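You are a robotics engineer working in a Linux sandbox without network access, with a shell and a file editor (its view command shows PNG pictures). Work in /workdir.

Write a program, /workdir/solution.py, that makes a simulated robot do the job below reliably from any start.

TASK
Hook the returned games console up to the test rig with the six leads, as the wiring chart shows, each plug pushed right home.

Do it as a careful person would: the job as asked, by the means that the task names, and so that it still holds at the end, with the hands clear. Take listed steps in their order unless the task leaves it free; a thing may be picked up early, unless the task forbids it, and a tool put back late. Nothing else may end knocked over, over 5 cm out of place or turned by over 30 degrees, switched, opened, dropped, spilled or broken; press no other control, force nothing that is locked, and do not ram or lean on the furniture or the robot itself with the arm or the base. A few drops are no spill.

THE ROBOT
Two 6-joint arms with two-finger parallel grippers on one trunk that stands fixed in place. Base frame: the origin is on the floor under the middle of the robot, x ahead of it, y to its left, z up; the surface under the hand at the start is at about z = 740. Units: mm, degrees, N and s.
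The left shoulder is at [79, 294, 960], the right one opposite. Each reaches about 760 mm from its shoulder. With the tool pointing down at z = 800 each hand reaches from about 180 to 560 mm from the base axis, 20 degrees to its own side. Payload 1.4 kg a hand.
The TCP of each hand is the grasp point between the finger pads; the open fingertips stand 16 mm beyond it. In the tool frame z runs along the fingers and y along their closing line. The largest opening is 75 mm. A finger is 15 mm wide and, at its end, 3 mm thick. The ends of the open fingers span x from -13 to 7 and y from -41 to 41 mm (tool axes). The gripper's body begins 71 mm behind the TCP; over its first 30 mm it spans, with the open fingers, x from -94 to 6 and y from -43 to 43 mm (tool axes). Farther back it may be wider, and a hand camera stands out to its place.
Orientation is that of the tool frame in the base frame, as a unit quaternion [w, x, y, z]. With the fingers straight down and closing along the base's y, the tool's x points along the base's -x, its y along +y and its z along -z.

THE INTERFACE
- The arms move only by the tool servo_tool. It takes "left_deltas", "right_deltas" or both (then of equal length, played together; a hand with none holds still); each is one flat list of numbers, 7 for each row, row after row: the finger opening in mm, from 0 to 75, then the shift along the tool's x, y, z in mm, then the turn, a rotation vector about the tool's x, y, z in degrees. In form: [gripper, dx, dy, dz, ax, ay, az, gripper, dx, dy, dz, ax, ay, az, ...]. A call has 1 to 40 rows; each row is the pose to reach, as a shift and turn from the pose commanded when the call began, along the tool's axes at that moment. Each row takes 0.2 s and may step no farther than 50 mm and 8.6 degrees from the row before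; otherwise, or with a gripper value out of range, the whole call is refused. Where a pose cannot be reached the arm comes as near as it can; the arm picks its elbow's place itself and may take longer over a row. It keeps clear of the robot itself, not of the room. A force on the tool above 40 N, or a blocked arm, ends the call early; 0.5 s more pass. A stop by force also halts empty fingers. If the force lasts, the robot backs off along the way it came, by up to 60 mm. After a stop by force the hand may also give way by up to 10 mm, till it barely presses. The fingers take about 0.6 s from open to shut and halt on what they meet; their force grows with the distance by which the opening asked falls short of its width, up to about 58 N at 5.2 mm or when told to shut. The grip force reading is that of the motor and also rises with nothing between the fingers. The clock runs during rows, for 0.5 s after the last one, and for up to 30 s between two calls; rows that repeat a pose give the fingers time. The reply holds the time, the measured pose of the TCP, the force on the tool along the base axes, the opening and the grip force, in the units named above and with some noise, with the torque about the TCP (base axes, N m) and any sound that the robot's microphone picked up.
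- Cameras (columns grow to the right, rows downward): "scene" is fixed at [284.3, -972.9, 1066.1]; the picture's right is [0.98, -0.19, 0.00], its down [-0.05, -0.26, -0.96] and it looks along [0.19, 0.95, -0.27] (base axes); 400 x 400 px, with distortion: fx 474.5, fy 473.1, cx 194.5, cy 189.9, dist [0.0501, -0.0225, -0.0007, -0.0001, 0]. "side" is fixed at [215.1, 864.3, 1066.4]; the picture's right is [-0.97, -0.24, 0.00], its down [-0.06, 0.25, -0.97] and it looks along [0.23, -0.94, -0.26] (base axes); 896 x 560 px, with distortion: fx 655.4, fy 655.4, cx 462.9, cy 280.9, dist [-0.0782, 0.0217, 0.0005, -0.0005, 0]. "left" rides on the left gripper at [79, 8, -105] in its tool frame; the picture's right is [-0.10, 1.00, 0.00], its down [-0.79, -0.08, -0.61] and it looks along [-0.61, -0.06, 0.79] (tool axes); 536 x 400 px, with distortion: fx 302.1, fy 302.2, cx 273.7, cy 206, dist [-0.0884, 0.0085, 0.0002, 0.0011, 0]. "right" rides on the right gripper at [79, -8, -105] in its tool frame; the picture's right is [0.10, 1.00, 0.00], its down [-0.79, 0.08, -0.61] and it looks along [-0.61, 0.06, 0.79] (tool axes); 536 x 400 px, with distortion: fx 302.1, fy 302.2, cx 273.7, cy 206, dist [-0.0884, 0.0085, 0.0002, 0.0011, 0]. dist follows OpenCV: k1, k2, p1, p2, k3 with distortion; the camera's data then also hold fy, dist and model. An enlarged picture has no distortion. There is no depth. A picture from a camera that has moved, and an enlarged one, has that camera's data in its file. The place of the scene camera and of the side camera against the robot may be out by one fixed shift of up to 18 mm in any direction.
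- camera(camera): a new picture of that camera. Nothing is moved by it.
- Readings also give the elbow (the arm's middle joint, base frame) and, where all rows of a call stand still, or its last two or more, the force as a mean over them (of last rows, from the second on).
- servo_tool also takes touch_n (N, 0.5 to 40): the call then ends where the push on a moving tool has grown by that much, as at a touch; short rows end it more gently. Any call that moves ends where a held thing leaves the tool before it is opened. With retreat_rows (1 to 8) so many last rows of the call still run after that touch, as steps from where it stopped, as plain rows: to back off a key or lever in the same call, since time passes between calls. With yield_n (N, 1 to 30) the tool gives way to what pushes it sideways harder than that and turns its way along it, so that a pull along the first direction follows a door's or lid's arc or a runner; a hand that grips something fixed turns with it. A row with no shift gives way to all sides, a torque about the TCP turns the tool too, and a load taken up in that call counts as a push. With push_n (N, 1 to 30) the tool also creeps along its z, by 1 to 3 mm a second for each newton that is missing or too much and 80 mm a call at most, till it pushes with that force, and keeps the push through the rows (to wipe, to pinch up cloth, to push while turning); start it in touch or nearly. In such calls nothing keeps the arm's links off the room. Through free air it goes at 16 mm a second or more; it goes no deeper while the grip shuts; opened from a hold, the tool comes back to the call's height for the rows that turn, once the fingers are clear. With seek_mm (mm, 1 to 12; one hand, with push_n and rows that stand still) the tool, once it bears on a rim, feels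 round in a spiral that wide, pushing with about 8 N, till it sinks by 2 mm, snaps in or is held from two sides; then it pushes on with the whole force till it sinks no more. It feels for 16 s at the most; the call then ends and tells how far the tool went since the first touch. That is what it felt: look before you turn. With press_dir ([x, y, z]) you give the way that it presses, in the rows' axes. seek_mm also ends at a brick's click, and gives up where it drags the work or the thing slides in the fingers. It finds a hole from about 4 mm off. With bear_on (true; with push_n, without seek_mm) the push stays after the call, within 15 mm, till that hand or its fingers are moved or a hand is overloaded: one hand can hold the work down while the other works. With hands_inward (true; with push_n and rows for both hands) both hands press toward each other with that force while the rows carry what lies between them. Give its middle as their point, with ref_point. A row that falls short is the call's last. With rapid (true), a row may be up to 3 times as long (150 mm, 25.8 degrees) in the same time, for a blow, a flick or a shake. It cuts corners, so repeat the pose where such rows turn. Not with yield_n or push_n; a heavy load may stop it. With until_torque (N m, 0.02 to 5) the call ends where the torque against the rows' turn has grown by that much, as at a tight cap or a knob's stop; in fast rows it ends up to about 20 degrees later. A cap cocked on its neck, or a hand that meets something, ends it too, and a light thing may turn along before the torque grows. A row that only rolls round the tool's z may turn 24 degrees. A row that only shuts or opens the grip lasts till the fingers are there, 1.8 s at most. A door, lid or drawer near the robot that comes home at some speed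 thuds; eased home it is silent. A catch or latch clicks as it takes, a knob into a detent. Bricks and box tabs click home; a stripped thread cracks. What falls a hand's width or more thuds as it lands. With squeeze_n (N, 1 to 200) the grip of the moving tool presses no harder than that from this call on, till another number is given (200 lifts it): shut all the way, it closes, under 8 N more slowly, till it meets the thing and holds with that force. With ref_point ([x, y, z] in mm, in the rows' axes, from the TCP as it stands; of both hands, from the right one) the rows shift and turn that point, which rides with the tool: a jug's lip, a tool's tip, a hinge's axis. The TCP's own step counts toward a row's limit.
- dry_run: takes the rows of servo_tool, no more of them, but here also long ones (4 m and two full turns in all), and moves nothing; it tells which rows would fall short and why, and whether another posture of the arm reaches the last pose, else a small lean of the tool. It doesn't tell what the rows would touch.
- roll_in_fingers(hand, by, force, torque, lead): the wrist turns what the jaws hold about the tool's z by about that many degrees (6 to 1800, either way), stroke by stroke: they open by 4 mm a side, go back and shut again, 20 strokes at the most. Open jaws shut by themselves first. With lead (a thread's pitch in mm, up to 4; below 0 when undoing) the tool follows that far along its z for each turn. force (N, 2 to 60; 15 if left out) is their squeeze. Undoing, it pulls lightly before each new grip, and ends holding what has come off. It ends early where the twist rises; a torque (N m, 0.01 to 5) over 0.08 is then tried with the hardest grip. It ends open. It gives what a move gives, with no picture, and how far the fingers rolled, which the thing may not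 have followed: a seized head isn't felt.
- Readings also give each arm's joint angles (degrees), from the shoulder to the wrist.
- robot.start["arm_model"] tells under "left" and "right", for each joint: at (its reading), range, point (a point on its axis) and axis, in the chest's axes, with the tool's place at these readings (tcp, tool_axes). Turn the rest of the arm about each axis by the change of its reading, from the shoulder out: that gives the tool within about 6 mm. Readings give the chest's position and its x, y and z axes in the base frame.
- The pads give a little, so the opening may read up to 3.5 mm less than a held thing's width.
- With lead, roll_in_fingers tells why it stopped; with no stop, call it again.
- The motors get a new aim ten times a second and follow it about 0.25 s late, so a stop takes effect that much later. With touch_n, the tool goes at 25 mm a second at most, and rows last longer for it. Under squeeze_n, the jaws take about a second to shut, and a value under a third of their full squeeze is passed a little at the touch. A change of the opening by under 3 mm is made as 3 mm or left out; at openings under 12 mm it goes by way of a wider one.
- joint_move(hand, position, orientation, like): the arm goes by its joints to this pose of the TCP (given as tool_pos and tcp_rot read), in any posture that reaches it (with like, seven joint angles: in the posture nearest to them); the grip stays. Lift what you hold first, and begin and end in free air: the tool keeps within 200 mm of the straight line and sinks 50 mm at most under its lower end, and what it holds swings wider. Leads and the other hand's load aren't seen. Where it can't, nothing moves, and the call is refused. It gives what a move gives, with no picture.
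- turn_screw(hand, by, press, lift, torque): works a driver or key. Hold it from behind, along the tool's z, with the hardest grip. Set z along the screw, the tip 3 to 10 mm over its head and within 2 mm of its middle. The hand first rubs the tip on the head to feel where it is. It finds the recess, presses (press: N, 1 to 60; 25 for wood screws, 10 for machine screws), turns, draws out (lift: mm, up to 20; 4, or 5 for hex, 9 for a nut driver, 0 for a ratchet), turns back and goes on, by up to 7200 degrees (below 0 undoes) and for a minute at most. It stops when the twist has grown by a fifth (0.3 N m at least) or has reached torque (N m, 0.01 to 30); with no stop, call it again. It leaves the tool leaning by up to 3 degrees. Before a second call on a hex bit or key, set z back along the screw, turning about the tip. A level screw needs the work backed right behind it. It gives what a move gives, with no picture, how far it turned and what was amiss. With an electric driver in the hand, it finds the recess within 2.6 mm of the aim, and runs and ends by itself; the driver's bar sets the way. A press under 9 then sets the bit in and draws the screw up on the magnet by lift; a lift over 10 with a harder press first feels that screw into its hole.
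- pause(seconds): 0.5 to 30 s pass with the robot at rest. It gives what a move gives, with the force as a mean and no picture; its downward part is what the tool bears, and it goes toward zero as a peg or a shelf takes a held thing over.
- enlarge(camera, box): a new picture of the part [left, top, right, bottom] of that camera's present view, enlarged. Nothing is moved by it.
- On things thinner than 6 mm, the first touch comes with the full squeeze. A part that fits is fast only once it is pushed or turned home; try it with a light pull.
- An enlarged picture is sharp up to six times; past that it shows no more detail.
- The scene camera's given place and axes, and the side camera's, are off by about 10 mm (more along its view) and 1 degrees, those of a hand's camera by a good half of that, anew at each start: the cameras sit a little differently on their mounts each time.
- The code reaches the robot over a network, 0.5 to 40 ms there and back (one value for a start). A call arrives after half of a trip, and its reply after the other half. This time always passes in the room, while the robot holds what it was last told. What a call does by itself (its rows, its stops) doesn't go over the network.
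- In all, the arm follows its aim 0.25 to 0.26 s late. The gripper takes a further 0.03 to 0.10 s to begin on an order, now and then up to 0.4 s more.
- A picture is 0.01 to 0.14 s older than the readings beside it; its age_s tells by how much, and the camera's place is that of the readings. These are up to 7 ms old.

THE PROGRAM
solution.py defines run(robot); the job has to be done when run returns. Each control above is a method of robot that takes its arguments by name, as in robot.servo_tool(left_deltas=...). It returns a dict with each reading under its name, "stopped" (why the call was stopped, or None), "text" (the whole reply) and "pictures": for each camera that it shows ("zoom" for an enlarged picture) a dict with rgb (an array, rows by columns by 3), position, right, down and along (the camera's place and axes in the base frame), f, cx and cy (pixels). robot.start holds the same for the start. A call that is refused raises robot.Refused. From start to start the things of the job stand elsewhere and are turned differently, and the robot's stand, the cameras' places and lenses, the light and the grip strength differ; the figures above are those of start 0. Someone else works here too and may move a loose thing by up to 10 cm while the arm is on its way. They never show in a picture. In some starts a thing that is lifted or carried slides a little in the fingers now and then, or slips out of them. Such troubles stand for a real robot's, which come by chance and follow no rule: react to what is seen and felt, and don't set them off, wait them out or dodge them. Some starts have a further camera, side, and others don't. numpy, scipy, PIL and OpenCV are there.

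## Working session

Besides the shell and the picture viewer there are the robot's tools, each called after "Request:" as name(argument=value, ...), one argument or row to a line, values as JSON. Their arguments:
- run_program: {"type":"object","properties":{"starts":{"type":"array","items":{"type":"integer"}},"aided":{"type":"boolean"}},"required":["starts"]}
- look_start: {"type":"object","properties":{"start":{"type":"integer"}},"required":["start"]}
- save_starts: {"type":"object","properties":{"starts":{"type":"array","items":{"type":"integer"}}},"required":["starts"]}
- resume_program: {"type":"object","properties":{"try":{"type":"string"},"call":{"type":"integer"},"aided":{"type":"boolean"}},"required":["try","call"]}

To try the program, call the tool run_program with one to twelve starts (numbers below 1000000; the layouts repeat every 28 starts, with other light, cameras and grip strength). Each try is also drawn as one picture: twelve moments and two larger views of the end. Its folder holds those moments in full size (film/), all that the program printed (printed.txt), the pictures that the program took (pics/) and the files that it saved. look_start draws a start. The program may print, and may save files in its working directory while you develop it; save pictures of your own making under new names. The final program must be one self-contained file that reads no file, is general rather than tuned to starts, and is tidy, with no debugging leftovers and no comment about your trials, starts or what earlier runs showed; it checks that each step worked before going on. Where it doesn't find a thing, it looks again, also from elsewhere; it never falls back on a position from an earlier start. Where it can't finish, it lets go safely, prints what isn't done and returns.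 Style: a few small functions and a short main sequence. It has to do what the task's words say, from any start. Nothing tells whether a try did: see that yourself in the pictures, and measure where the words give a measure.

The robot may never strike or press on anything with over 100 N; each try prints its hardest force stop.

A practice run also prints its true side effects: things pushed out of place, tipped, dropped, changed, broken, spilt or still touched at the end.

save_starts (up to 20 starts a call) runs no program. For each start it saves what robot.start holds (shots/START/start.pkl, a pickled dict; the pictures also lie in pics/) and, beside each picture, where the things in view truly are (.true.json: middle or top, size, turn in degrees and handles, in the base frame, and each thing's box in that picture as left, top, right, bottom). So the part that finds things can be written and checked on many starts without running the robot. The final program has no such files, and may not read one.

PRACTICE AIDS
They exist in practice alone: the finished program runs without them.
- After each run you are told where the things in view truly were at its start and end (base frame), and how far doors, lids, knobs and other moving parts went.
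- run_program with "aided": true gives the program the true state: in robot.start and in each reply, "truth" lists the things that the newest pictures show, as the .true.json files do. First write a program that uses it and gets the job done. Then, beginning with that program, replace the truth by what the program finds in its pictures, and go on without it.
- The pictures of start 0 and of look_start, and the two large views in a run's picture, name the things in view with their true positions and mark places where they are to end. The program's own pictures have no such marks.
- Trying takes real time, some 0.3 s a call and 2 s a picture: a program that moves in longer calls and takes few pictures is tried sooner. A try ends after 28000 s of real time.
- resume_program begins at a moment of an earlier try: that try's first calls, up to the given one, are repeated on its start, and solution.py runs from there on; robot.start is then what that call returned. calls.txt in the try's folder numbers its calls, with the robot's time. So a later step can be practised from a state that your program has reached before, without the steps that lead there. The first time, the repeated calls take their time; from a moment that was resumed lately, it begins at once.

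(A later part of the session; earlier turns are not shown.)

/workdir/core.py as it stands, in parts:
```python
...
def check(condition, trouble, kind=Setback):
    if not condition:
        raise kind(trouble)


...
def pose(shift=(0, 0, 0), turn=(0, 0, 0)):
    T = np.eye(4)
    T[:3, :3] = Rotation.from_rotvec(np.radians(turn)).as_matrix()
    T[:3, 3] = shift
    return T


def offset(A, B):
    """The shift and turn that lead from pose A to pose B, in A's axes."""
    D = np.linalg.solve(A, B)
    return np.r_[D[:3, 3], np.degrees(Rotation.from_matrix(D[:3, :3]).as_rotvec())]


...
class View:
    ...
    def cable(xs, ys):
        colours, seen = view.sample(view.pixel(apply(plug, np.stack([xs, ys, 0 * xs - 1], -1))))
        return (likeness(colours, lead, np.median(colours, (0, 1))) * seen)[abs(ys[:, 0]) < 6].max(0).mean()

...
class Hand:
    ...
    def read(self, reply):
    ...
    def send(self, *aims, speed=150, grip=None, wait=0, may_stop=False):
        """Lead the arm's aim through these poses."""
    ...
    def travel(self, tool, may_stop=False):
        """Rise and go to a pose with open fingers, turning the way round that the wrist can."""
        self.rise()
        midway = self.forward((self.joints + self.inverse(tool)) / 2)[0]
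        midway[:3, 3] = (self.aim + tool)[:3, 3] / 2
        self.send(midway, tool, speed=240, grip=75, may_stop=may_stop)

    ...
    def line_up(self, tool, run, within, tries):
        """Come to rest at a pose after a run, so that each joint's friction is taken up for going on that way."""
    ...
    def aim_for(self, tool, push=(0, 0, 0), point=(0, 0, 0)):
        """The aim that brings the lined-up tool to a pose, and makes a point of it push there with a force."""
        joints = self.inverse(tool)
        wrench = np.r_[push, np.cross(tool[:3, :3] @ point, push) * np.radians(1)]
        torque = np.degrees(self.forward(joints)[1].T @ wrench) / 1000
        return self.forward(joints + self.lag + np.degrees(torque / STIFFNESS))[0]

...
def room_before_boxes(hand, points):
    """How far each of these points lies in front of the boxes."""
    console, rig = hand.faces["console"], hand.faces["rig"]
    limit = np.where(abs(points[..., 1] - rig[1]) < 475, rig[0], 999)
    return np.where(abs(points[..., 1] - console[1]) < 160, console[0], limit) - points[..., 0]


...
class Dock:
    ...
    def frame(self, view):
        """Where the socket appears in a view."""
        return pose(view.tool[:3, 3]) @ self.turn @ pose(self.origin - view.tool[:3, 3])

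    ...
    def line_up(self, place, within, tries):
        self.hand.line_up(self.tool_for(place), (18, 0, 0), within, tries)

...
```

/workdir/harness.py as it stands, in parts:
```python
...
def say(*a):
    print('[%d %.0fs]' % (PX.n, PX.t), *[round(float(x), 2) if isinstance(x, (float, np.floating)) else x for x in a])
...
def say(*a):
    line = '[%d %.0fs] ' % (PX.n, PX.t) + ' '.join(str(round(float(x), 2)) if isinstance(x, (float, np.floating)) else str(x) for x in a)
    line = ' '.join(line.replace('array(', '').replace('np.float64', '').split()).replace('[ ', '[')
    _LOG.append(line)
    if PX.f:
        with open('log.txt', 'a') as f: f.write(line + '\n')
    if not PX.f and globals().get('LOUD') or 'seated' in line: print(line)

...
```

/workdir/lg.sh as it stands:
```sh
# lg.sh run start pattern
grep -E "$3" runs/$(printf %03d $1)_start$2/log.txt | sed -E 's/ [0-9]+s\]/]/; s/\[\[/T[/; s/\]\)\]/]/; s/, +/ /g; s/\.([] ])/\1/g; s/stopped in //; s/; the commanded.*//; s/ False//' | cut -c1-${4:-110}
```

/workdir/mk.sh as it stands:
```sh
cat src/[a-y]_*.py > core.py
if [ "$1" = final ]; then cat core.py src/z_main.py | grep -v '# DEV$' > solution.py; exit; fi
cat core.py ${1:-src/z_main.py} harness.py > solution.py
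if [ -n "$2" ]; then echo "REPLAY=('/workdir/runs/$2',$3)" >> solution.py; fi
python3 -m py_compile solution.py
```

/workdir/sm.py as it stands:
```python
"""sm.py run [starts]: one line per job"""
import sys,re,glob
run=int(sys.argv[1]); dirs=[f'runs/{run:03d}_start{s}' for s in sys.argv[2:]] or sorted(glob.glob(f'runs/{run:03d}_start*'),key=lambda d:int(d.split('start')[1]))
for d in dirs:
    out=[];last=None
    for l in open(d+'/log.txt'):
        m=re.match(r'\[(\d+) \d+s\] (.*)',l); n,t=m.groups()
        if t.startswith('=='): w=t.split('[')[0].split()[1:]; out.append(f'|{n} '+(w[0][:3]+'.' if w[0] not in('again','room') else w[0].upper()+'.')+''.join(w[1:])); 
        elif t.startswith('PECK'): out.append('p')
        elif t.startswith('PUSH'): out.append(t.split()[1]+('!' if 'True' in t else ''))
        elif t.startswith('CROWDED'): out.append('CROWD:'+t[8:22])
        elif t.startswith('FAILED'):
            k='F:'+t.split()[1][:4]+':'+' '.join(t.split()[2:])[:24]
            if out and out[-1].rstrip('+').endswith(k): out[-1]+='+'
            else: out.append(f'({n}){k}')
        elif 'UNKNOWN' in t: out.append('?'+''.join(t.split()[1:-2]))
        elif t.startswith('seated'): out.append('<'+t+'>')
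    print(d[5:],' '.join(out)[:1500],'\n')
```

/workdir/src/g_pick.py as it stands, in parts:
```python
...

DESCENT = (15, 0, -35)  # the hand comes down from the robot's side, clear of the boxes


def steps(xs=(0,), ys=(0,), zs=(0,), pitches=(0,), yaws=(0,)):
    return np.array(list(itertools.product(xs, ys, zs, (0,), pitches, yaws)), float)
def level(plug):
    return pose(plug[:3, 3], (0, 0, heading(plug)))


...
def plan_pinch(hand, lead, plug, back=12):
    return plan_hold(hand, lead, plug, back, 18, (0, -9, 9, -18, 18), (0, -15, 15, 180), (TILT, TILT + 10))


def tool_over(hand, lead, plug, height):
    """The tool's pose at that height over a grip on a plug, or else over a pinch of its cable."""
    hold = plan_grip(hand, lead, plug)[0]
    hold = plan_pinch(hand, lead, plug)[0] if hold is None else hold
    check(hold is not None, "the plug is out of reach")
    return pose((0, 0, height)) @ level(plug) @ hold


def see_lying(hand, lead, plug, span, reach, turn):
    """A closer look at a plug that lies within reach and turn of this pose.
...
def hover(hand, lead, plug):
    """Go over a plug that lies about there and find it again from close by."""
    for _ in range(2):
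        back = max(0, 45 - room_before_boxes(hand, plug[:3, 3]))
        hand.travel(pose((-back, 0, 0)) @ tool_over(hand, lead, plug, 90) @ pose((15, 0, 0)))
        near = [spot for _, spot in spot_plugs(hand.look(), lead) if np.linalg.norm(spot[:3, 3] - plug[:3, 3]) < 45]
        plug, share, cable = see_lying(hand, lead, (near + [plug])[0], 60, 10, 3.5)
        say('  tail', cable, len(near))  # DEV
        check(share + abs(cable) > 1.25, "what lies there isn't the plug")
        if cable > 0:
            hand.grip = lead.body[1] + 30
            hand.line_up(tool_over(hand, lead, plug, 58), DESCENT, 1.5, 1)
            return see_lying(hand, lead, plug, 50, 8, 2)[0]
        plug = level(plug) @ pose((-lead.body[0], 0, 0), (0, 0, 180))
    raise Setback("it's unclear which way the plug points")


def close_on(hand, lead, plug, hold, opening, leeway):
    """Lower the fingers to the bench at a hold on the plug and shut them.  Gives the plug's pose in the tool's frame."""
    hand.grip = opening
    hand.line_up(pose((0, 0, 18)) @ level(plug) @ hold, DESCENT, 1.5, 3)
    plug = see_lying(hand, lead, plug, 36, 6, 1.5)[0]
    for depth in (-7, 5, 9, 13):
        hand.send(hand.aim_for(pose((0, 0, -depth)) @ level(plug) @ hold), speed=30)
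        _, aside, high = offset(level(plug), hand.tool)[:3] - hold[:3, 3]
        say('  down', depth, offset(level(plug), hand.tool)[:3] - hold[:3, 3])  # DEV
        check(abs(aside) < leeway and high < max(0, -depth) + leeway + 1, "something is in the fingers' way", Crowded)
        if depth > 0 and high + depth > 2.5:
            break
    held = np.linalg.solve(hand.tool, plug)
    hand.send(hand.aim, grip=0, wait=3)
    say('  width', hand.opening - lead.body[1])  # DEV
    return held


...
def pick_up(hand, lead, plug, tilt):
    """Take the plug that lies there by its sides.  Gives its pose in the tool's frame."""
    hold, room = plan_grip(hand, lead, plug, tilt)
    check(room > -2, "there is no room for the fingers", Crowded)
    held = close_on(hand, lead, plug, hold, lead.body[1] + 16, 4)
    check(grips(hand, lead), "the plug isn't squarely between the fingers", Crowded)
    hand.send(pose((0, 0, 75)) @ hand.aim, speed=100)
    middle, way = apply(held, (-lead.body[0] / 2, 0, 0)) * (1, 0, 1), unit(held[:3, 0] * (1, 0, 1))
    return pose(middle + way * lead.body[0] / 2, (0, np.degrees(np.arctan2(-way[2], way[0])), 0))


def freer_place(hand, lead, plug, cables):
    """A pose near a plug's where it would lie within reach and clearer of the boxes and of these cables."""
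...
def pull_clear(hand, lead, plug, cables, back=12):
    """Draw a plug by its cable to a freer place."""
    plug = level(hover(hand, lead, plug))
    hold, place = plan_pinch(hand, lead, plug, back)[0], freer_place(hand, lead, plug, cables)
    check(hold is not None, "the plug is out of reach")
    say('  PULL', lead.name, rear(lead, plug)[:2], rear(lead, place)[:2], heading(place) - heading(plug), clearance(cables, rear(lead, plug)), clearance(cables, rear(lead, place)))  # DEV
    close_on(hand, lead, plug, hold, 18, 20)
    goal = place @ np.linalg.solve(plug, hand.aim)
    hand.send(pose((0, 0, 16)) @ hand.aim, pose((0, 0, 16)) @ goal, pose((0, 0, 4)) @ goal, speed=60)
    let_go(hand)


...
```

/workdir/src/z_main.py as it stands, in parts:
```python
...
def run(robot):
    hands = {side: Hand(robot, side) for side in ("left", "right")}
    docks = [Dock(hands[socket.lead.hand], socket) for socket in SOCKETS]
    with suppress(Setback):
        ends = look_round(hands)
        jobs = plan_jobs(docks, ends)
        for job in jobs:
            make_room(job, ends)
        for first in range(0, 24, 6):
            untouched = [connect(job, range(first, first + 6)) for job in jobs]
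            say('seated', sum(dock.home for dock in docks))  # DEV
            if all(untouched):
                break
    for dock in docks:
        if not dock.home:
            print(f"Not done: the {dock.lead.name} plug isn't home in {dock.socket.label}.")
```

Request:
run_program(
  starts=[31,54],
  aided=true,
)

```text
start 31: the program ran to its end; ended at 168 s after 147 calls; force stops 0; side effects: none; picture: runs/026_start31/film.png
truly, at the start (base frame, mm): black lead middle [360.0, 193.0, 742.0]; black plug middle [358.0, 402.0, 746.0], turned 1.0 degrees; black plug middle [362.0, -16.0, 746.0], turned -179.0 degrees; red lead middle [469.0, 283.0, 742.0]; red plug middle [460.0, 490.0, 746.0], turned 2.0 degrees; red plug middle [478.0, 75.0, 746.0], turned -178.0 degrees; green lead middle [441.0, 241.0, 743.0]; green plug middle [454.0, 408.0, 746.0], turned -5.0 degrees; green plug middle [427.0, 73.0, 746.0], turned 175.0 degrees; white lead middle [445.0, -238.0, 742.0]; white plug middle [445.0, -75.0, 745.0], turned 0.0 degrees; white plug middle [445.0, -401.0, 745.0], turned 180.0 degrees; blue lead middle [485.0, -212.0, 742.0]; blue plug middle [479.0, -4.0, 745.0], turned 2.0 degrees; blue plug middle [492.0, -420.0, 745.0], turned -178.0 degrees; yellow lead middle [322.0, -178.0, 742.0]
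truly, at the end (base frame, mm): black lead middle [360.0, 193.0, 742.0]; black plug middle [358.0, 402.0, 746.0], turned 1.0 degrees; black plug middle [362.0, -16.0, 746.0], turned -179.0 degrees; red lead middle [469.0, 283.0, 742.0]; red plug middle [460.0, 490.0, 746.0], turned 2.0 degrees; red plug middle [478.0, 75.0, 746.0], turned -178.0 degrees; green lead middle [431.0, 239.0, 743.0]; green plug middle [454.0, 406.0, 746.0], turned -3.0 degrees; green plug middle [402.0, 73.0, 746.0], turned 174.0 degrees; white lead middle [449.0, -222.0, 742.0]; white plug middle [448.0, -58.0, 745.0], turned 1.0 degrees; white plug middle [446.0, -386.0, 745.0], turned 177.0 degrees; blue lead middle [485.0, -212.0, 742.0]; blue plug middle [479.0, -4.0, 745.0], turned 2.0 degrees; blue plug middle [492.0, -420.0, 745.0], turned -178.0 degrees; yellow lead middle [322.0, -178.0, 742.0]

start 54: the program ran to its end; ended at 168 s after 148 calls; force stops 0; side effects: none; picture: runs/026_start54/film.png
truly, at the start (base frame, mm): black lead middle [306.0, 84.0, 742.0]; black plug middle [327.0, 291.0, 746.0], turned -6.0 degrees; black plug middle [286.0, -124.0, 746.0], turned 174.0 degrees; red lead middle [480.0, 152.0, 742.0]; red plug middle [480.0, 360.0, 746.0], turned 0.0 degrees; red plug middle [480.0, -55.0, 746.0], turned -180.0 degrees; green lead middle [439.0, 173.0, 743.0]; green plug middle [445.0, 341.0, 746.0], turned -2.0 degrees; green plug middle [432.0, 5.0, 746.0], turned 178.0 degrees; white lead middle [388.0, -311.0, 742.0]; white plug middle [340.0, -154.0, 745.0], turned 13.0 degrees; white plug middle [434.0, -468.0, 745.0], turned -168.0 degrees; blue lead middle [472.0, -363.0, 742.0]; blue plug middle [474.0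, -154.0, 745.0], turned 0.0 degrees; blue plug middle [471.0, -571.0, 745.0], turned 180.0 degrees; yellow lead middle [366.0, -346.0, 744.0]
truly, at the end (base frame, mm): black lead middle [306.0, 84.0, 742.0]; black plug middle [327.0, 291.0, 746.0], turned -6.0 degrees; black plug middle [286.0, -124.0, 746.0], turned 174.0 degrees; red lead middle [480.0, 152.0, 742.0]; red plug middle [480.0, 360.0, 746.0], turned 0.0 degrees; red plug middle [480.0, -55.0, 746.0], turned -180.0 degrees; green lead middle [411.0, 171.0, 743.0]; green plug middle [445.0, 336.0, 746.0], turned -6.0 degrees; green plug middle [371.0, 7.0, 746.0], turned 170.0 degrees; white lead middle [388.0, -311.0, 742.0]; white plug middle [340.0, -154.0, 745.0], turned 13.0 degrees; white plug middle [434.0, -468.0, 745.0], turned -168.0 degrees; blue lead middle [472.0, -363.0, 742.0]; blue plug middle [474.0, -154.0, 745.0], turned 0.0 degrees; blue plug middle [471.0, -571.0, 745.0], turned 180.0 degrees; yellow lead middle [369.0, -311.0, 744.0]
```

```bash
cd /workdir; for s in 31 54; do cat runs/026_start$s/printed.txt | tail -5; sh lg.sh 26 $s 'order|clearance|==|PULL|FAILED|CROWD|INSPECT|tail|down|width|face.* [0-9]+$|\] (black|red|green|white|blue|yellow) ' 150 | grep -v '] face'; done
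```

```text
[12] rig face [535.3 309.2 770.6 -2.4 -0.7 0 ] 32
[14] console face [512.9 65.3 770.3 -2.7 2.6 2.3] 27
[26] black [(1.25 347 416 89) (0.63 346 -37 -95) (0.58 539 368 80) (0.5 529 180 -90)]
[26] red [(2.6 469 511 85) (2.1 478 51 -90)]
[26] green [(1.76 454 415 80) (1.75 429 59 -90) (1.16 427 235 -95) (0.9 415 296 95)]
[35] rig face [533 -309.6 770.2 -1.5 1.5 0.7] 28
[37] console face [521.8 -67 772.4 -2.1 2 2.8] 29
[49] white [(1.94 448 -413 -90) (1.93 447 -57 89) (0.61 507 -356 85) (0.55 491 13 -100)]
[49] blue [(2.08 492 -438 -85) (1.63 480 8 89) (0.31 547 -461 -80)]
[49] yellow [(1.43 316 -405 -90) (1.1 326 43 85)]
[50] order ['green' 'red' 'black' 'blue' 'white' 'yellow']
[50] clearance green 99.0
[50] clearance green 99.0
[50] clearance red 99.0
[50] clearance red 57.3
[50] clearance black 99.0
[50] clearance black 99.0
[50] clearance blue 99.0
[50] clearance blue 42.36
[50] clearance white 76.23
[50] clearance white 11.35
[50] == room white [447 -57.3]
[53] tail 0.78 1
[55] PULL white [446 -93.4] [446 -38.4] 0.0 15.11 35.35
[60] down -7 [-1.4 -6.4 10.2]
[61] down 5 [-0.6 -6.6 6.3]
[62] width -17.0
[66] clearance yellow 99.0
[66] clearance yellow 99.0
[69] INSPECT AUDIO empty 0.95
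[72] INSPECT AUDIO IN empty 0.95
[84] green [(1.86 414 62 -90) (1.76 461 423 85) (1.13 427 310 95) (0.98 426 238 -95)]
[87] tail 0.97 1
[89] == green AUDIO [426.2 56.5] -94.3
[92] down -7 [3.2 5.2 9 ]
[92] CROWDED something is in the fingers' way
[96] tail 0.99 1
[98] PULL green [428.3 83.2] [403.3 83.2] 0.0 49.7 56.51
[102] down -7 [1.7 5.9 10.4]
[103] down 5 [1.3 5.5 5.7]
[104] width -12.0
[110] INSPECT AUDIO empty 0.95
[113] INSPECT AUDIO IN empty 0.95
[125] green [(1.74 414 53 -85) (1.65 463 418 80) (1.01 417 290 95) (0.68 436 153 -90)]
[128] tail 0.98 1
[130] == green AUDIO [422.5 52.7] -92.25
[133] down -7 [1.5 4.7 9.7]
[133] CROWDED something is in the fingers' way
[137] tail 0.98 1
[139] PULL green [423.5 79.3] [398.5 79.3] 0.0 54.51 51.74
[142] down -7 [1.4 2.7 9 ]
[143] down 5 [1.7 4.7 -1.2]
[144] width -7.6
[12] rig face [537.1 207.3 778.6 1.3 -1.6 -2.3] 25
[14] console face [519.3 -26.6 781.1 -0.2 -0.3 -0.9] 26
[26] black [(1.28 324 300 85) (1.18 280 -146 -90) (1.13 534 87 -85) (0.58 540 265 80)]
[26] red [(2.58 481 376 85) (1.8 479 -82 -90)]
[26] green [(1.76 445 345 85) (1.75 429 -17 -90) (0.98 421 216 105) (0.78 430 167 -95)]
[35] rig face [532.9 -402.4 769.2 -0.2 1.6 1.8] 24
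[37] console face [519.7 -153.2 769.6 -0.6 3.5 3.2] 26
[49] white [(1.66 442 -479 -75) (1.36 336 -130 100) (0.57 490 -209 -90) (0.3 523 -357 -120)]
[49] blue [(2.74 470 -588 -85) (2.08 474 -136 89) (0.32 545 -561 -80)]
[49] yellow [(2.03 420 -136 89) (1.43 305 -550 -90) (0.39 367 -347 -120) (0.29 400 -305 40)]
[50] order ['green' 'red' 'black' 'white' 'yellow' 'blue']
[50] clearance green 99.0
[50] clearance green 99.0
[50] clearance red 99.0
[50] clearance red 21.5
[50] clearance black 99.0
[50] clearance black 99.0
[50] clearance white 99.0
[50] clearance white 99.0
[50] clearance yellow 7.6
[50] == room yellow [420 -136.3]
[53] tail 0.97 2
[55] PULL yellow [423.2 -169.8] [395.7 -122.2] 0.0 11.58 37.09
[58] down -7 [-0.1 -5.1 8.5]
[59] down 5 [0 -7.4 0.7]
[60] width -8.8
[64] clearance yellow 99.0
[64] clearance blue 51.36
[64] clearance blue 36.99
[67] INSPECT AUDIO empty 0.97
[70] INSPECT AUDIO IN empty 0.96
[82] green [(1.76 447 351 89) (1.75 427 -18 -90) (0.67 424 234 100) (0.61 445 126 75)]
[85] tail 0.96 1
[87] == green AUDIO [437.3 -15.3] -94.98
[90] down -7 [2.3 5.4 9.6]
[90] CROWDED something is in the fingers' way
[94] tail 0.99 1
[96] PULL green [439.5 12.9] [414.5 12.9] 0.0 40.06 65.05
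[101] down -7 [1 3.4 8.4]
[102] down 5 [1.2 3.7 6.5]
[103] width -12.0
[109] INSPECT AUDIO empty 0.97
[112] INSPECT AUDIO IN empty 0.96
[124] green [(1.75 442 349 89) (1.42 385 -14 -95) (1.0 412 230 89) (0.8 417 163 -105)]
[127] tail 0.98 1
[129] == green AUDIO [394.1 -15.9] -102.18
[133] down -7 [2.6 5.9 12.3]
[133] CROWDED something is in the fingers' way
[137] tail 0.98 1
[139] PULL green [400 11.6] [375 11.6] 0.0 79.56 78.41
[143] down -7 [2 7.5 10.7]
[144] down 5 [1.7 6 2.8]
[145] width -12.0
```

```bash
cd /workdir; sh lg.sh 26 31 '^\[(5[3-9]|6[0-2]|8[7-9]|9[0-2]|12[89]|13[0-3]) ' 150; sh lg.sh 24 0 '^\[(6[5-9]|7[0-9]) ' 150
```

```text
[53] plug [444.7 -59.9 744.3] 90.61 [-3.4 0.3 -0.7 -0.3 2.5 -4.4] 0.98
[53] tail 0.78 1
[53] hold -4 (0 0 25) 39.57
[54] line [-0.2 -0.2 0.3] [-0 0.2 -0.3 0.2 -0.1 0 ]
[55] plug [445.8 -61.4 743.8] 90.29 [-1.5 -1.1 -0.6 0.3 -0 -0.3] 0.98
[55] hold 12 (0 0 25) 46.16
[55] hold -4 (0 0 25) 38.74
[55] PULL white [446 -93.4] [446 -38.4] 0.0 15.11 35.35
[56] line [-1.3 -0.8 -2 ] [-0.1 -0.1 -0.3 0.1 -0.5 -0.2]
[57] line [0.9 1.6 1.5] [-0.1 0.1 -0.3 0.4 -0.3 -0.1]
[58] line [-0 -1.3 -1.4] [0 -0.3 0.2 -0.3 -0.2 0.2]
[59] plug [445 -56.3 740.7] 91.46 [5.1 0.7 -3 0.9 -0.4 1.2] 0.73
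[60] down -7 [-1.4 -6.4 10.2]
[61] down 5 [-0.6 -6.6 6.3]
[62] width -17.0
[87] plug [426.4 55.5 750 ] -94.12 [-5.9 -1.1 4 -1.3 -0.2 -4.1] 1.0
[87] tail 0.97 1
[87] hold -4 (0 0 25) 51.44
[88] line [-1.4 0.5 -2.5] [-0.1 -0.2 -0 -0 -0.4 -0.1]
[89] plug [426.2 56.5 748.4] -94.3 [-1 -0.3 -1.6 -0.2 -0.4 -0.2] 1.0
[89] == green AUDIO [426.2 56.5] -94.3
[89] plan AUDIO 25 0
[89] hold -4 (0 0 25) 51.53
[90] line [-0.2 1.1 -1 ] [0.1 -0.4 0 -0.3 -0 0.3]
[91] plug [426.8 61 750.2] -94.4 [-4.5 0.3 1.9 1.1 0.2 -0.1] 1.0
[92] down -7 [3.2 5.2 9 ]
[92] CROWDED something is in the fingers' way
[128] plug [421.3 49.5 750 ] -92.19 [-5.6 -2.2 4 -1.4 -0.2 -2.2] 0.94
[128] tail 0.98 1
[128] hold -4 (0 0 25) 58.35
[129] line [-1 1.4 -0.5] [-0 -0.3 -0.2 -0.1 -0.4 -0.2]
[130] plug [422.5 52.7 748.7] -92.25 [-3.3 1.2 -1.2 0.1 -0.4 -0.1] 1.0
[130] == green AUDIO [422.5 52.7] -92.25
[130] plan AUDIO 25 0
[130] hold -4 (0 0 25) 57.05
[131] line [0.3 -0.9 0.7] [0 -0.3 -0.1 -0.1 -0.1 -0 ]
[132] plug [422.8 55.9 749.6] -92.37 [-3.2 0.1 0.9 0.8 0 -0.1] 0.98
[133] down -7 [1.5 4.7 9.7]
[133] CROWDED something is in the fingers' way
[66] red [(2.27 505 444 85) (1.56 499 -3 -90) (0.34 580 448 85)]
[66] == red VIDEO [499.5 -3 ] -90.0
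[66] hold (12 0 25) 3.42
[69] plug [498.2 -16.7 750.6] -89.73 [2.3 0.2 4.6 0.8 -0.4 0.3] 0.99
[70] line [-2 0.8 -1.2] [-0.1 0.1 -0.5 0.1 -0.2 0 ]
[71] plug [497.3 -17.4 749.4] -89.87 [0.7 -0.9 -1.2 0.2 -0.1 -0.1] 0.99
[71] hold (12 0 25) 5.77
[72] line [0.2 -0.5 -0.9] [-0 -0 -0.5 0.1 0.1 0.1]
[73] plug [495 -16.7 749 ] -89.99 [-0.7 -2.2 -0.3 -0.1 0.1 -0.1] 0.99
[74] down [0.5 2.4 2.8]
[75] width -0.3
[78] line [1 0.3 0.1] [-0 -0.1 -0.4 0.1 -0 -0 ]
[79] held [-0.1 -0.1 0.2 -4.7 -0.2 -0 ] 0.8 w -1.1
```

```bash
cd /workdir; python3 - <<'E'
def sub(f,a,b,n=1):
    s=open(f).read(); assert s.count(a)>=1,(f,a); open(f,'w').write(s.replace(a,b) if n==0 else s.replace(a,b,n))
f='src/g_pick.py'
sub(f,'''DESCENT = (15, 0, -35)  # the hand comes down from the robot's side, clear of the boxes


''','')
sub(f,'''    return pose((0, 0, height)) @ level(plug) @ hold
''','''    return pose((min(0, room_before_boxes(hand, plug[:3, 3]) - 45), 0, height)) @ level(plug) @ hold
''')
sub(f,'''"""The tool's pose at that height over a grip on a plug, or else over a pinch of its cable."""''','''"""The tool's pose at that height over a grip on a plug or a pinch of its cable, kept off the boxes."""''')
sub(f,'''        back = max(0, 45 - room_before_boxes(hand, plug[:3, 3]))
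        hand.travel(pose((-back, 0, 0)) @ tool_over(''','''        hand.travel(tool_over(''')
sub(f,"tool_over(hand, lead, plug, 58), DESCENT,","tool_over(hand, lead, plug, 60), (6, 0, -35),")
s=open(f).read(); a=s.index('def close_on'); b=s.index('    held = np.linalg.solve(hand.tool, plug)')
s=s[:a]+'''def close_on(hand, lead, plug, hold, room, opening, leeway):
    """Lower the fingers to the bench at a hold on the plug and shut them.  Gives the plug's pose in the tool's frame."""
    hand.grip, down = opening, np.array([0.17 if room > 10 else 0.43, 0, -1])
    hand.line_up(pose(-18 * down) @ level(plug) @ hold, 35 * down, 1.5, 3)
    plug = see_lying(hand, lead, plug, 36, 6, 1.5)[0]
    for depth in (-7, 5, 9, 13):
        hand.send(hand.aim_for(pose(depth * down) @ level(plug) @ hold), speed=30)
        _, aside, high = offset(pose(min(depth, 0) * down) @ level(plug), hand.tool)[:3] - hold[:3, 3]
        say('  down', depth, np.r_[_, aside, high], 'room', room)  # DEV
        check(abs(aside) < leeway and high < leeway + 2, "something is in the fingers' way", Crowded)
        if depth > 0 and high + depth > 2.5:
            break
'''+s[b:]
open(f,'w').write(s)
sub(f,"close_on(hand, lead, plug, hold, lead.body[1] + 16, 4)","close_on(hand, lead, plug, hold, room, lead.body[1] + 16, 4.5)")
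sub(f,'''    hold, place = plan_pinch(hand, lead, plug, back)[0], freer_place(hand, lead, plug, cables)
''','''    (hold, room), place = plan_pinch(hand, lead, plug, back), freer_place(hand, lead, plug, cables)
''')
sub(f,"close_on(hand, lead, plug, hold, 18, 20)","close_on(hand, lead, plug, hold, room, 18, 20)")
E
sed 's/^        for first in range(0, 24, 6):/        for job in jobs[:1]: tend(job, 0); let_go(job.hand); tend(job, 1)\n        raise SystemExit\n&/' src/z_main.py > tmp/x.py; sh mk.sh tmp/x.py
```

```text
(no output)
```

Request:
run_program(
  starts=[31,37,39],
  aided=true,
)

```text
start 31: the program ran to its end; ended at 241 s after 188 calls; force stops 0; side effects: rig blue lead b is still touched; picture: runs/027_start31/film.png
truly, at the start (base frame, mm): black lead middle [360.0, 193.0, 742.0]; black plug middle [358.0, 402.0, 746.0], turned 1.0 degrees; black plug middle [362.0, -16.0, 746.0], turned -179.0 degrees; red lead middle [469.0, 283.0, 742.0]; red plug middle [460.0, 490.0, 746.0], turned 2.0 degrees; red plug middle [478.0, 75.0, 746.0], turned -178.0 degrees; green lead middle [441.0, 241.0, 743.0]; green plug middle [454.0, 408.0, 746.0], turned -5.0 degrees; green plug middle [427.0, 73.0, 746.0], turned 175.0 degrees; white lead middle [445.0, -238.0, 742.0]; white plug middle [445.0, -75.0, 745.0], turned 0.0 degrees; white plug middle [445.0, -401.0, 745.0], turned 180.0 degrees; blue lead middle [485.0, -212.0, 742.0]; blue plug middle [479.0, -4.0, 745.0], turned 2.0 degrees; blue plug middle [492.0, -420.0, 745.0], turned -178.0 degrees; yellow lead middle [322.0, -178.0, 742.0]
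truly, at the end (base frame, mm): black lead middle [360.0, 193.0, 742.0]; black plug middle [358.0, 402.0, 746.0], turned 1.0 degrees; black plug middle [362.0, -16.0, 746.0], turned -179.0 degrees; red lead middle [469.0, 283.0, 742.0]; red plug middle [460.0, 490.0, 746.0], turned 2.0 degrees; red plug middle [478.0, 75.0, 746.0], turned -178.0 degrees; green lead middle [441.0, 241.0, 743.0]; green plug middle [454.0, 408.0, 746.0], turned -5.0 degrees; green plug middle [427.0, 73.0, 746.0], turned 175.0 degrees; white lead middle [441.0, -188.0, 742.0]; white plug middle [444.0, -25.0, 745.0], turned -1.0 degrees; white plug middle [437.0, -352.0, 745.0], turned 179.0 degrees; blue lead middle [420.0, -188.0, 756.0]; blue plug middle [515.0, -70.0, 773.0], turned -85.0 degrees; blue plug middle [517.0, -305.0, 775.0], turned -91.0 degrees; yellow lead middle [322.0, -178.0, 742.0]

start 37: the program ran to its end; ended at 183 s after 150 calls; force stops 0; side effects: none; picture: runs/027_start37/film.png
truly, at the start (base frame, mm): black lead middle [349.0, 215.0, 742.0]; black plug middle [400.0, 417.0, 746.0], turned -16.0 degrees; black plug middle [305.0, 11.0, 746.0], turned 167.0 degrees; red lead middle [507.0, 195.0, 742.0]; red plug middle [506.0, 403.0, 746.0], turned 0.0 degrees; red plug middle [507.0, -12.0, 746.0], turned -180.0 degrees; green lead middle [366.0, 176.0, 744.0]; green plug middle [335.0, 341.0, 747.0], turned 18.0 degrees; green plug middle [373.0, 9.0, 746.0], turned -178.0 degrees; white lead middle [351.0, -226.0, 742.0]; white plug middle [354.0, -63.0, 745.0], turned -1.0 degrees; white plug middle [348.0, -390.0, 745.0], turned 179.0 degrees; blue lead middle [403.0, -286.0, 744.0]; blue plug middle [453.0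, -86.0, 745.0], turned -20.0 degrees; blue plug middle [357.0, -488.0, 745.0], turned 165.0 degrees; yellow lead middle [404.0, -283.0, 743.0]
truly, at the end (base frame, mm): black lead middle [348.0, 214.0, 743.0]; black plug middle [399.0, 415.0, 746.0], turned -17.0 degrees; black plug middle [306.0, 10.0, 746.0], turned 165.0 degrees; red lead middle [507.0, 195.0, 742.0]; red plug middle [506.0, 403.0, 746.0], turned 0.0 degrees; red plug middle [507.0, -12.0, 746.0], turned -180.0 degrees; green lead middle [390.0, 66.0, 755.0]; green plug middle [307.0, 205.0, 746.0], turned 3.0 degrees; green plug middle [523.0, -20.0, 774.0], turned -91.0 degrees; white lead middle [351.0, -226.0, 742.0]; white plug middle [354.0, -63.0, 745.0], turned -1.0 degrees; white plug middle [348.0, -390.0, 745.0], turned 179.0 degrees; blue lead middle [403.0, -286.0, 744.0]; blue plug middle [453.0, -86.0, 745.0], turned -20.0 degrees; blue plug middle [357.0, -488.0, 745.0], turned 165.0 degrees; yellow lead middle [404.0, -283.0, 743.0]

start 39: the program ran to its end; ended at 205 s after 168 calls; force stops 0; side effects: rig red lead a is still touched; picture: runs/027_start39/film.png
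truly, at the start (base frame, mm): black lead middle [504.0, 122.0, 742.0]; black plug middle [509.0, 330.0, 746.0], turned -1.0 degrees; black plug middle [500.0, -87.0, 746.0], turned 179.0 degrees; red lead middle [486.0, 299.0, 742.0]; red plug middle [484.0, 507.0, 746.0], turned 1.0 degrees; red plug middle [488.0, 92.0, 746.0], turned -179.0 degrees; green lead middle [387.0, 219.0, 743.0]; green plug middle [382.0, 387.0, 746.0], turned 2.0 degrees; green plug middle [392.0, 51.0, 746.0], turned -178.0 degrees; white lead middle [335.0, -178.0, 742.0]; white plug middle [331.0, -15.0, 745.0], turned 1.0 degrees; white plug middle [338.0, -342.0, 745.0], turned -179.0 degrees; blue lead middle [397.0, -227.0, 742.0]; blue plug middle [456.0, -27.0, 745.0], turned -13.0 degrees; blue plug middle [341.0, -427.0, 745.0], turned 164.0 degrees; yellow lead middle [429.0, -271.0, 744.0]
truly, at the end (base frame, mm): black lead middle [483.0, 93.0, 753.0]; black plug middle [415.0, 271.0, 746.0], turned 4.0 degrees; black plug middle [528.0, -85.0, 746.0], turned -180.0 degrees; red lead middle [422.0, 193.0, 757.0]; red plug middle [517.0, 312.0, 774.0], turned -90.0 degrees; red plug middle [517.0, 77.0, 774.0], turned -92.0 degrees; green lead middle [386.0, 219.0, 743.0]; green plug middle [382.0, 387.0, 746.0], turned 2.0 degrees; green plug middle [392.0, 51.0, 746.0], turned -178.0 degrees; white lead middle [335.0, -178.0, 742.0]; white plug middle [331.0, -15.0, 745.0], turned 1.0 degrees; white plug middle [338.0, -342.0, 745.0], turned -179.0 degrees; blue lead middle [397.0, -227.0, 742.0]; blue plug middle [456.0, -27.0, 745.0], turned -13.0 degrees; blue plug middle [341.0, -427.0, 745.0], turned 164.0 degrees; yellow lead middle [429.0, -271.0, 744.0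]
```

```bash
cd /workdir; python3 sm.py 27; for s in 37 39; do cat runs/027_start$s/printed.txt | tail -5; sh lg.sh 27 $s 'order|==|PULL|FAILED|CROWD|INSPECT|tail|down|width|try|hold|console face|\] (black|red|green) ' 130 | grep -v '] face'; done
```

```text
027_start31 |50 ROOM.white |87 blu.USB2 p 15 21! |152 blu.STICK p 15! 

027_start37 |73 gre.AUDIO p 15! |136 gre.AUDIOIN CROWD:there is no ro 

027_start39 |73 red.VIDEO p 15! |135 red.VIDEOIN p 15 21! 

[14] console face [535.2 0.5 790.8 -4.5 -3.3 0.6] 23
[26] black [(2.01 399 419 75) (1.76 293 -8 -100) (0.76 542 123 -90) (0.42 544 311 89)]
[26] red [(1.89 513 418 85) (1.29 508 -34 -85)]
[26] green [(1.43 363 -28 -85) (1.42 322 368 109) (0.9 379 86 -85) (0.75 347 228 -69)]
[37] console face [533.5 -118 767.1 -1.6 2.6 0.4] 27
[50] order ['green' 'red' 'black' 'blue' 'yellow' 'white']
[53] INSPECT AUDIO empty 0.97
[56] INSPECT AUDIO IN empty 0.96
[68] green [(1.54 364 -10 -90) (1.42 322 367 109) (0.88 347 232 -69) (0.67 377 81 -85)]
[68] try green [364 -10.2] -90.0
[68] hold -4 (0 0 25) 131.1
[71] tail 1.0 2
[71] hold -4 (0 0 25) 118.43
[73] == green AUDIO [376.2 -28.4] -88.67
[73] hold -4 (0 0 25) 120.1
[78] down -7 [0.3 -1.5 0.3] room 120.1
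[79] down 5 [0.2 -1.2 -2.6] room 120.1
[80] down 9 [-0.2 -1.2 -3.2] room 120.1
[81] width -0.6
[116] INSPECT AUDIO True [-0.9 0.4 0.5 3.4 0.2 -0.6] 0.98 hole None
[119] INSPECT AUDIO IN empty 0.96
[131] green [(1.42 312 203 105) (1.08 309 253 100) (0.59 338 76 135) (0.46 501 -60 -35)]
[131] try green [312.9 203.3] 105.0
[131] hold 12 (0 180 25) 186.86
[134] tail 1.0 1
[134] hold 12 (0 180 25) 170.54
[136] == green AUDIO IN [330.4 211.4] 101.92
[136] CROWDED there is no room for the fingers
[137] hold 12 (0 180 25) 172.4
[140] tail 1.0 1
[140] hold -4 (12 -12 25) 148.3
[142] hold 22 (0 180 25) 173.69
[142] PULL green [333.2 179.7] [308.2 179.7] -40.0 7.59 31.22
[145] down -7 [0.9 1.3 -0.7] room 173.69
[146] down 5 [1.3 2 2.8] room 173.69
[147] width -12.0
[14] console face [535.2 68.9 781.6 -2.5 -1.2 2.1] 22
[26] black [(0.91 492 -110 -95) (0.88 531 191 -90) (0.55 542 364 89) (0.37 528 252 -125)]
[26] red [(2.56 489 72 -90) (1.66 489 534 85)]
[26] green [(2.08 391 38 -90) (1.73 378 406 95) (0.67 372 227 -95) (0.65 396 135 -80)]
[37] console face [534.4 -59.3 776.2 0.1 0.6 0.6] 25
[50] order ['red' 'black' 'green' 'yellow' 'blue' 'white']
[53] INSPECT VIDEO empty 0.97
[56] INSPECT VIDEO IN empty 0.97
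[68] red [(2.55 491 69 -85) (1.39 489 534 85)]
[68] try red [491.6 69 ] -85.0
[68] hold -4 (0 0 25) 6.87
[71] tail 0.99 2
[71] hold -4 (0 0 25) 2.81
[73] == red VIDEO [491.7 69.9] -87.62
[73] hold -4 (0 0 25) 3.96
[76] down -7 [1.3 0.7 -0.4] room 3.96
[77] down 5 [0.4 0.7 -0.1] room 3.96
[78] width -0.9
[115] INSPECT VIDEO True [-2.2 0.3 1.3 -0.5 1 -1.8] 0.91 hole None
[118] INSPECT VIDEO IN empty 0.98
[130] red [(1.73 462 421 59) (0.29 512 60 170)]
[130] try red [462.5 421.5] 60.0
[130] hold -4 (0 0 25) 49.24
[133] tail 0.99 2
[133] hold -4 (0 0 25) 44.92
[135] == red VIDEO IN [465.4 419.8] 62.56
[135] hold -4 (0 0 25) 45.35
[139] down -7 [0.8 0.7 0.9] room 45.35
[140] down 5 [-0.5 1.5 -0.2] room 45.35
[141] width -0.6
```

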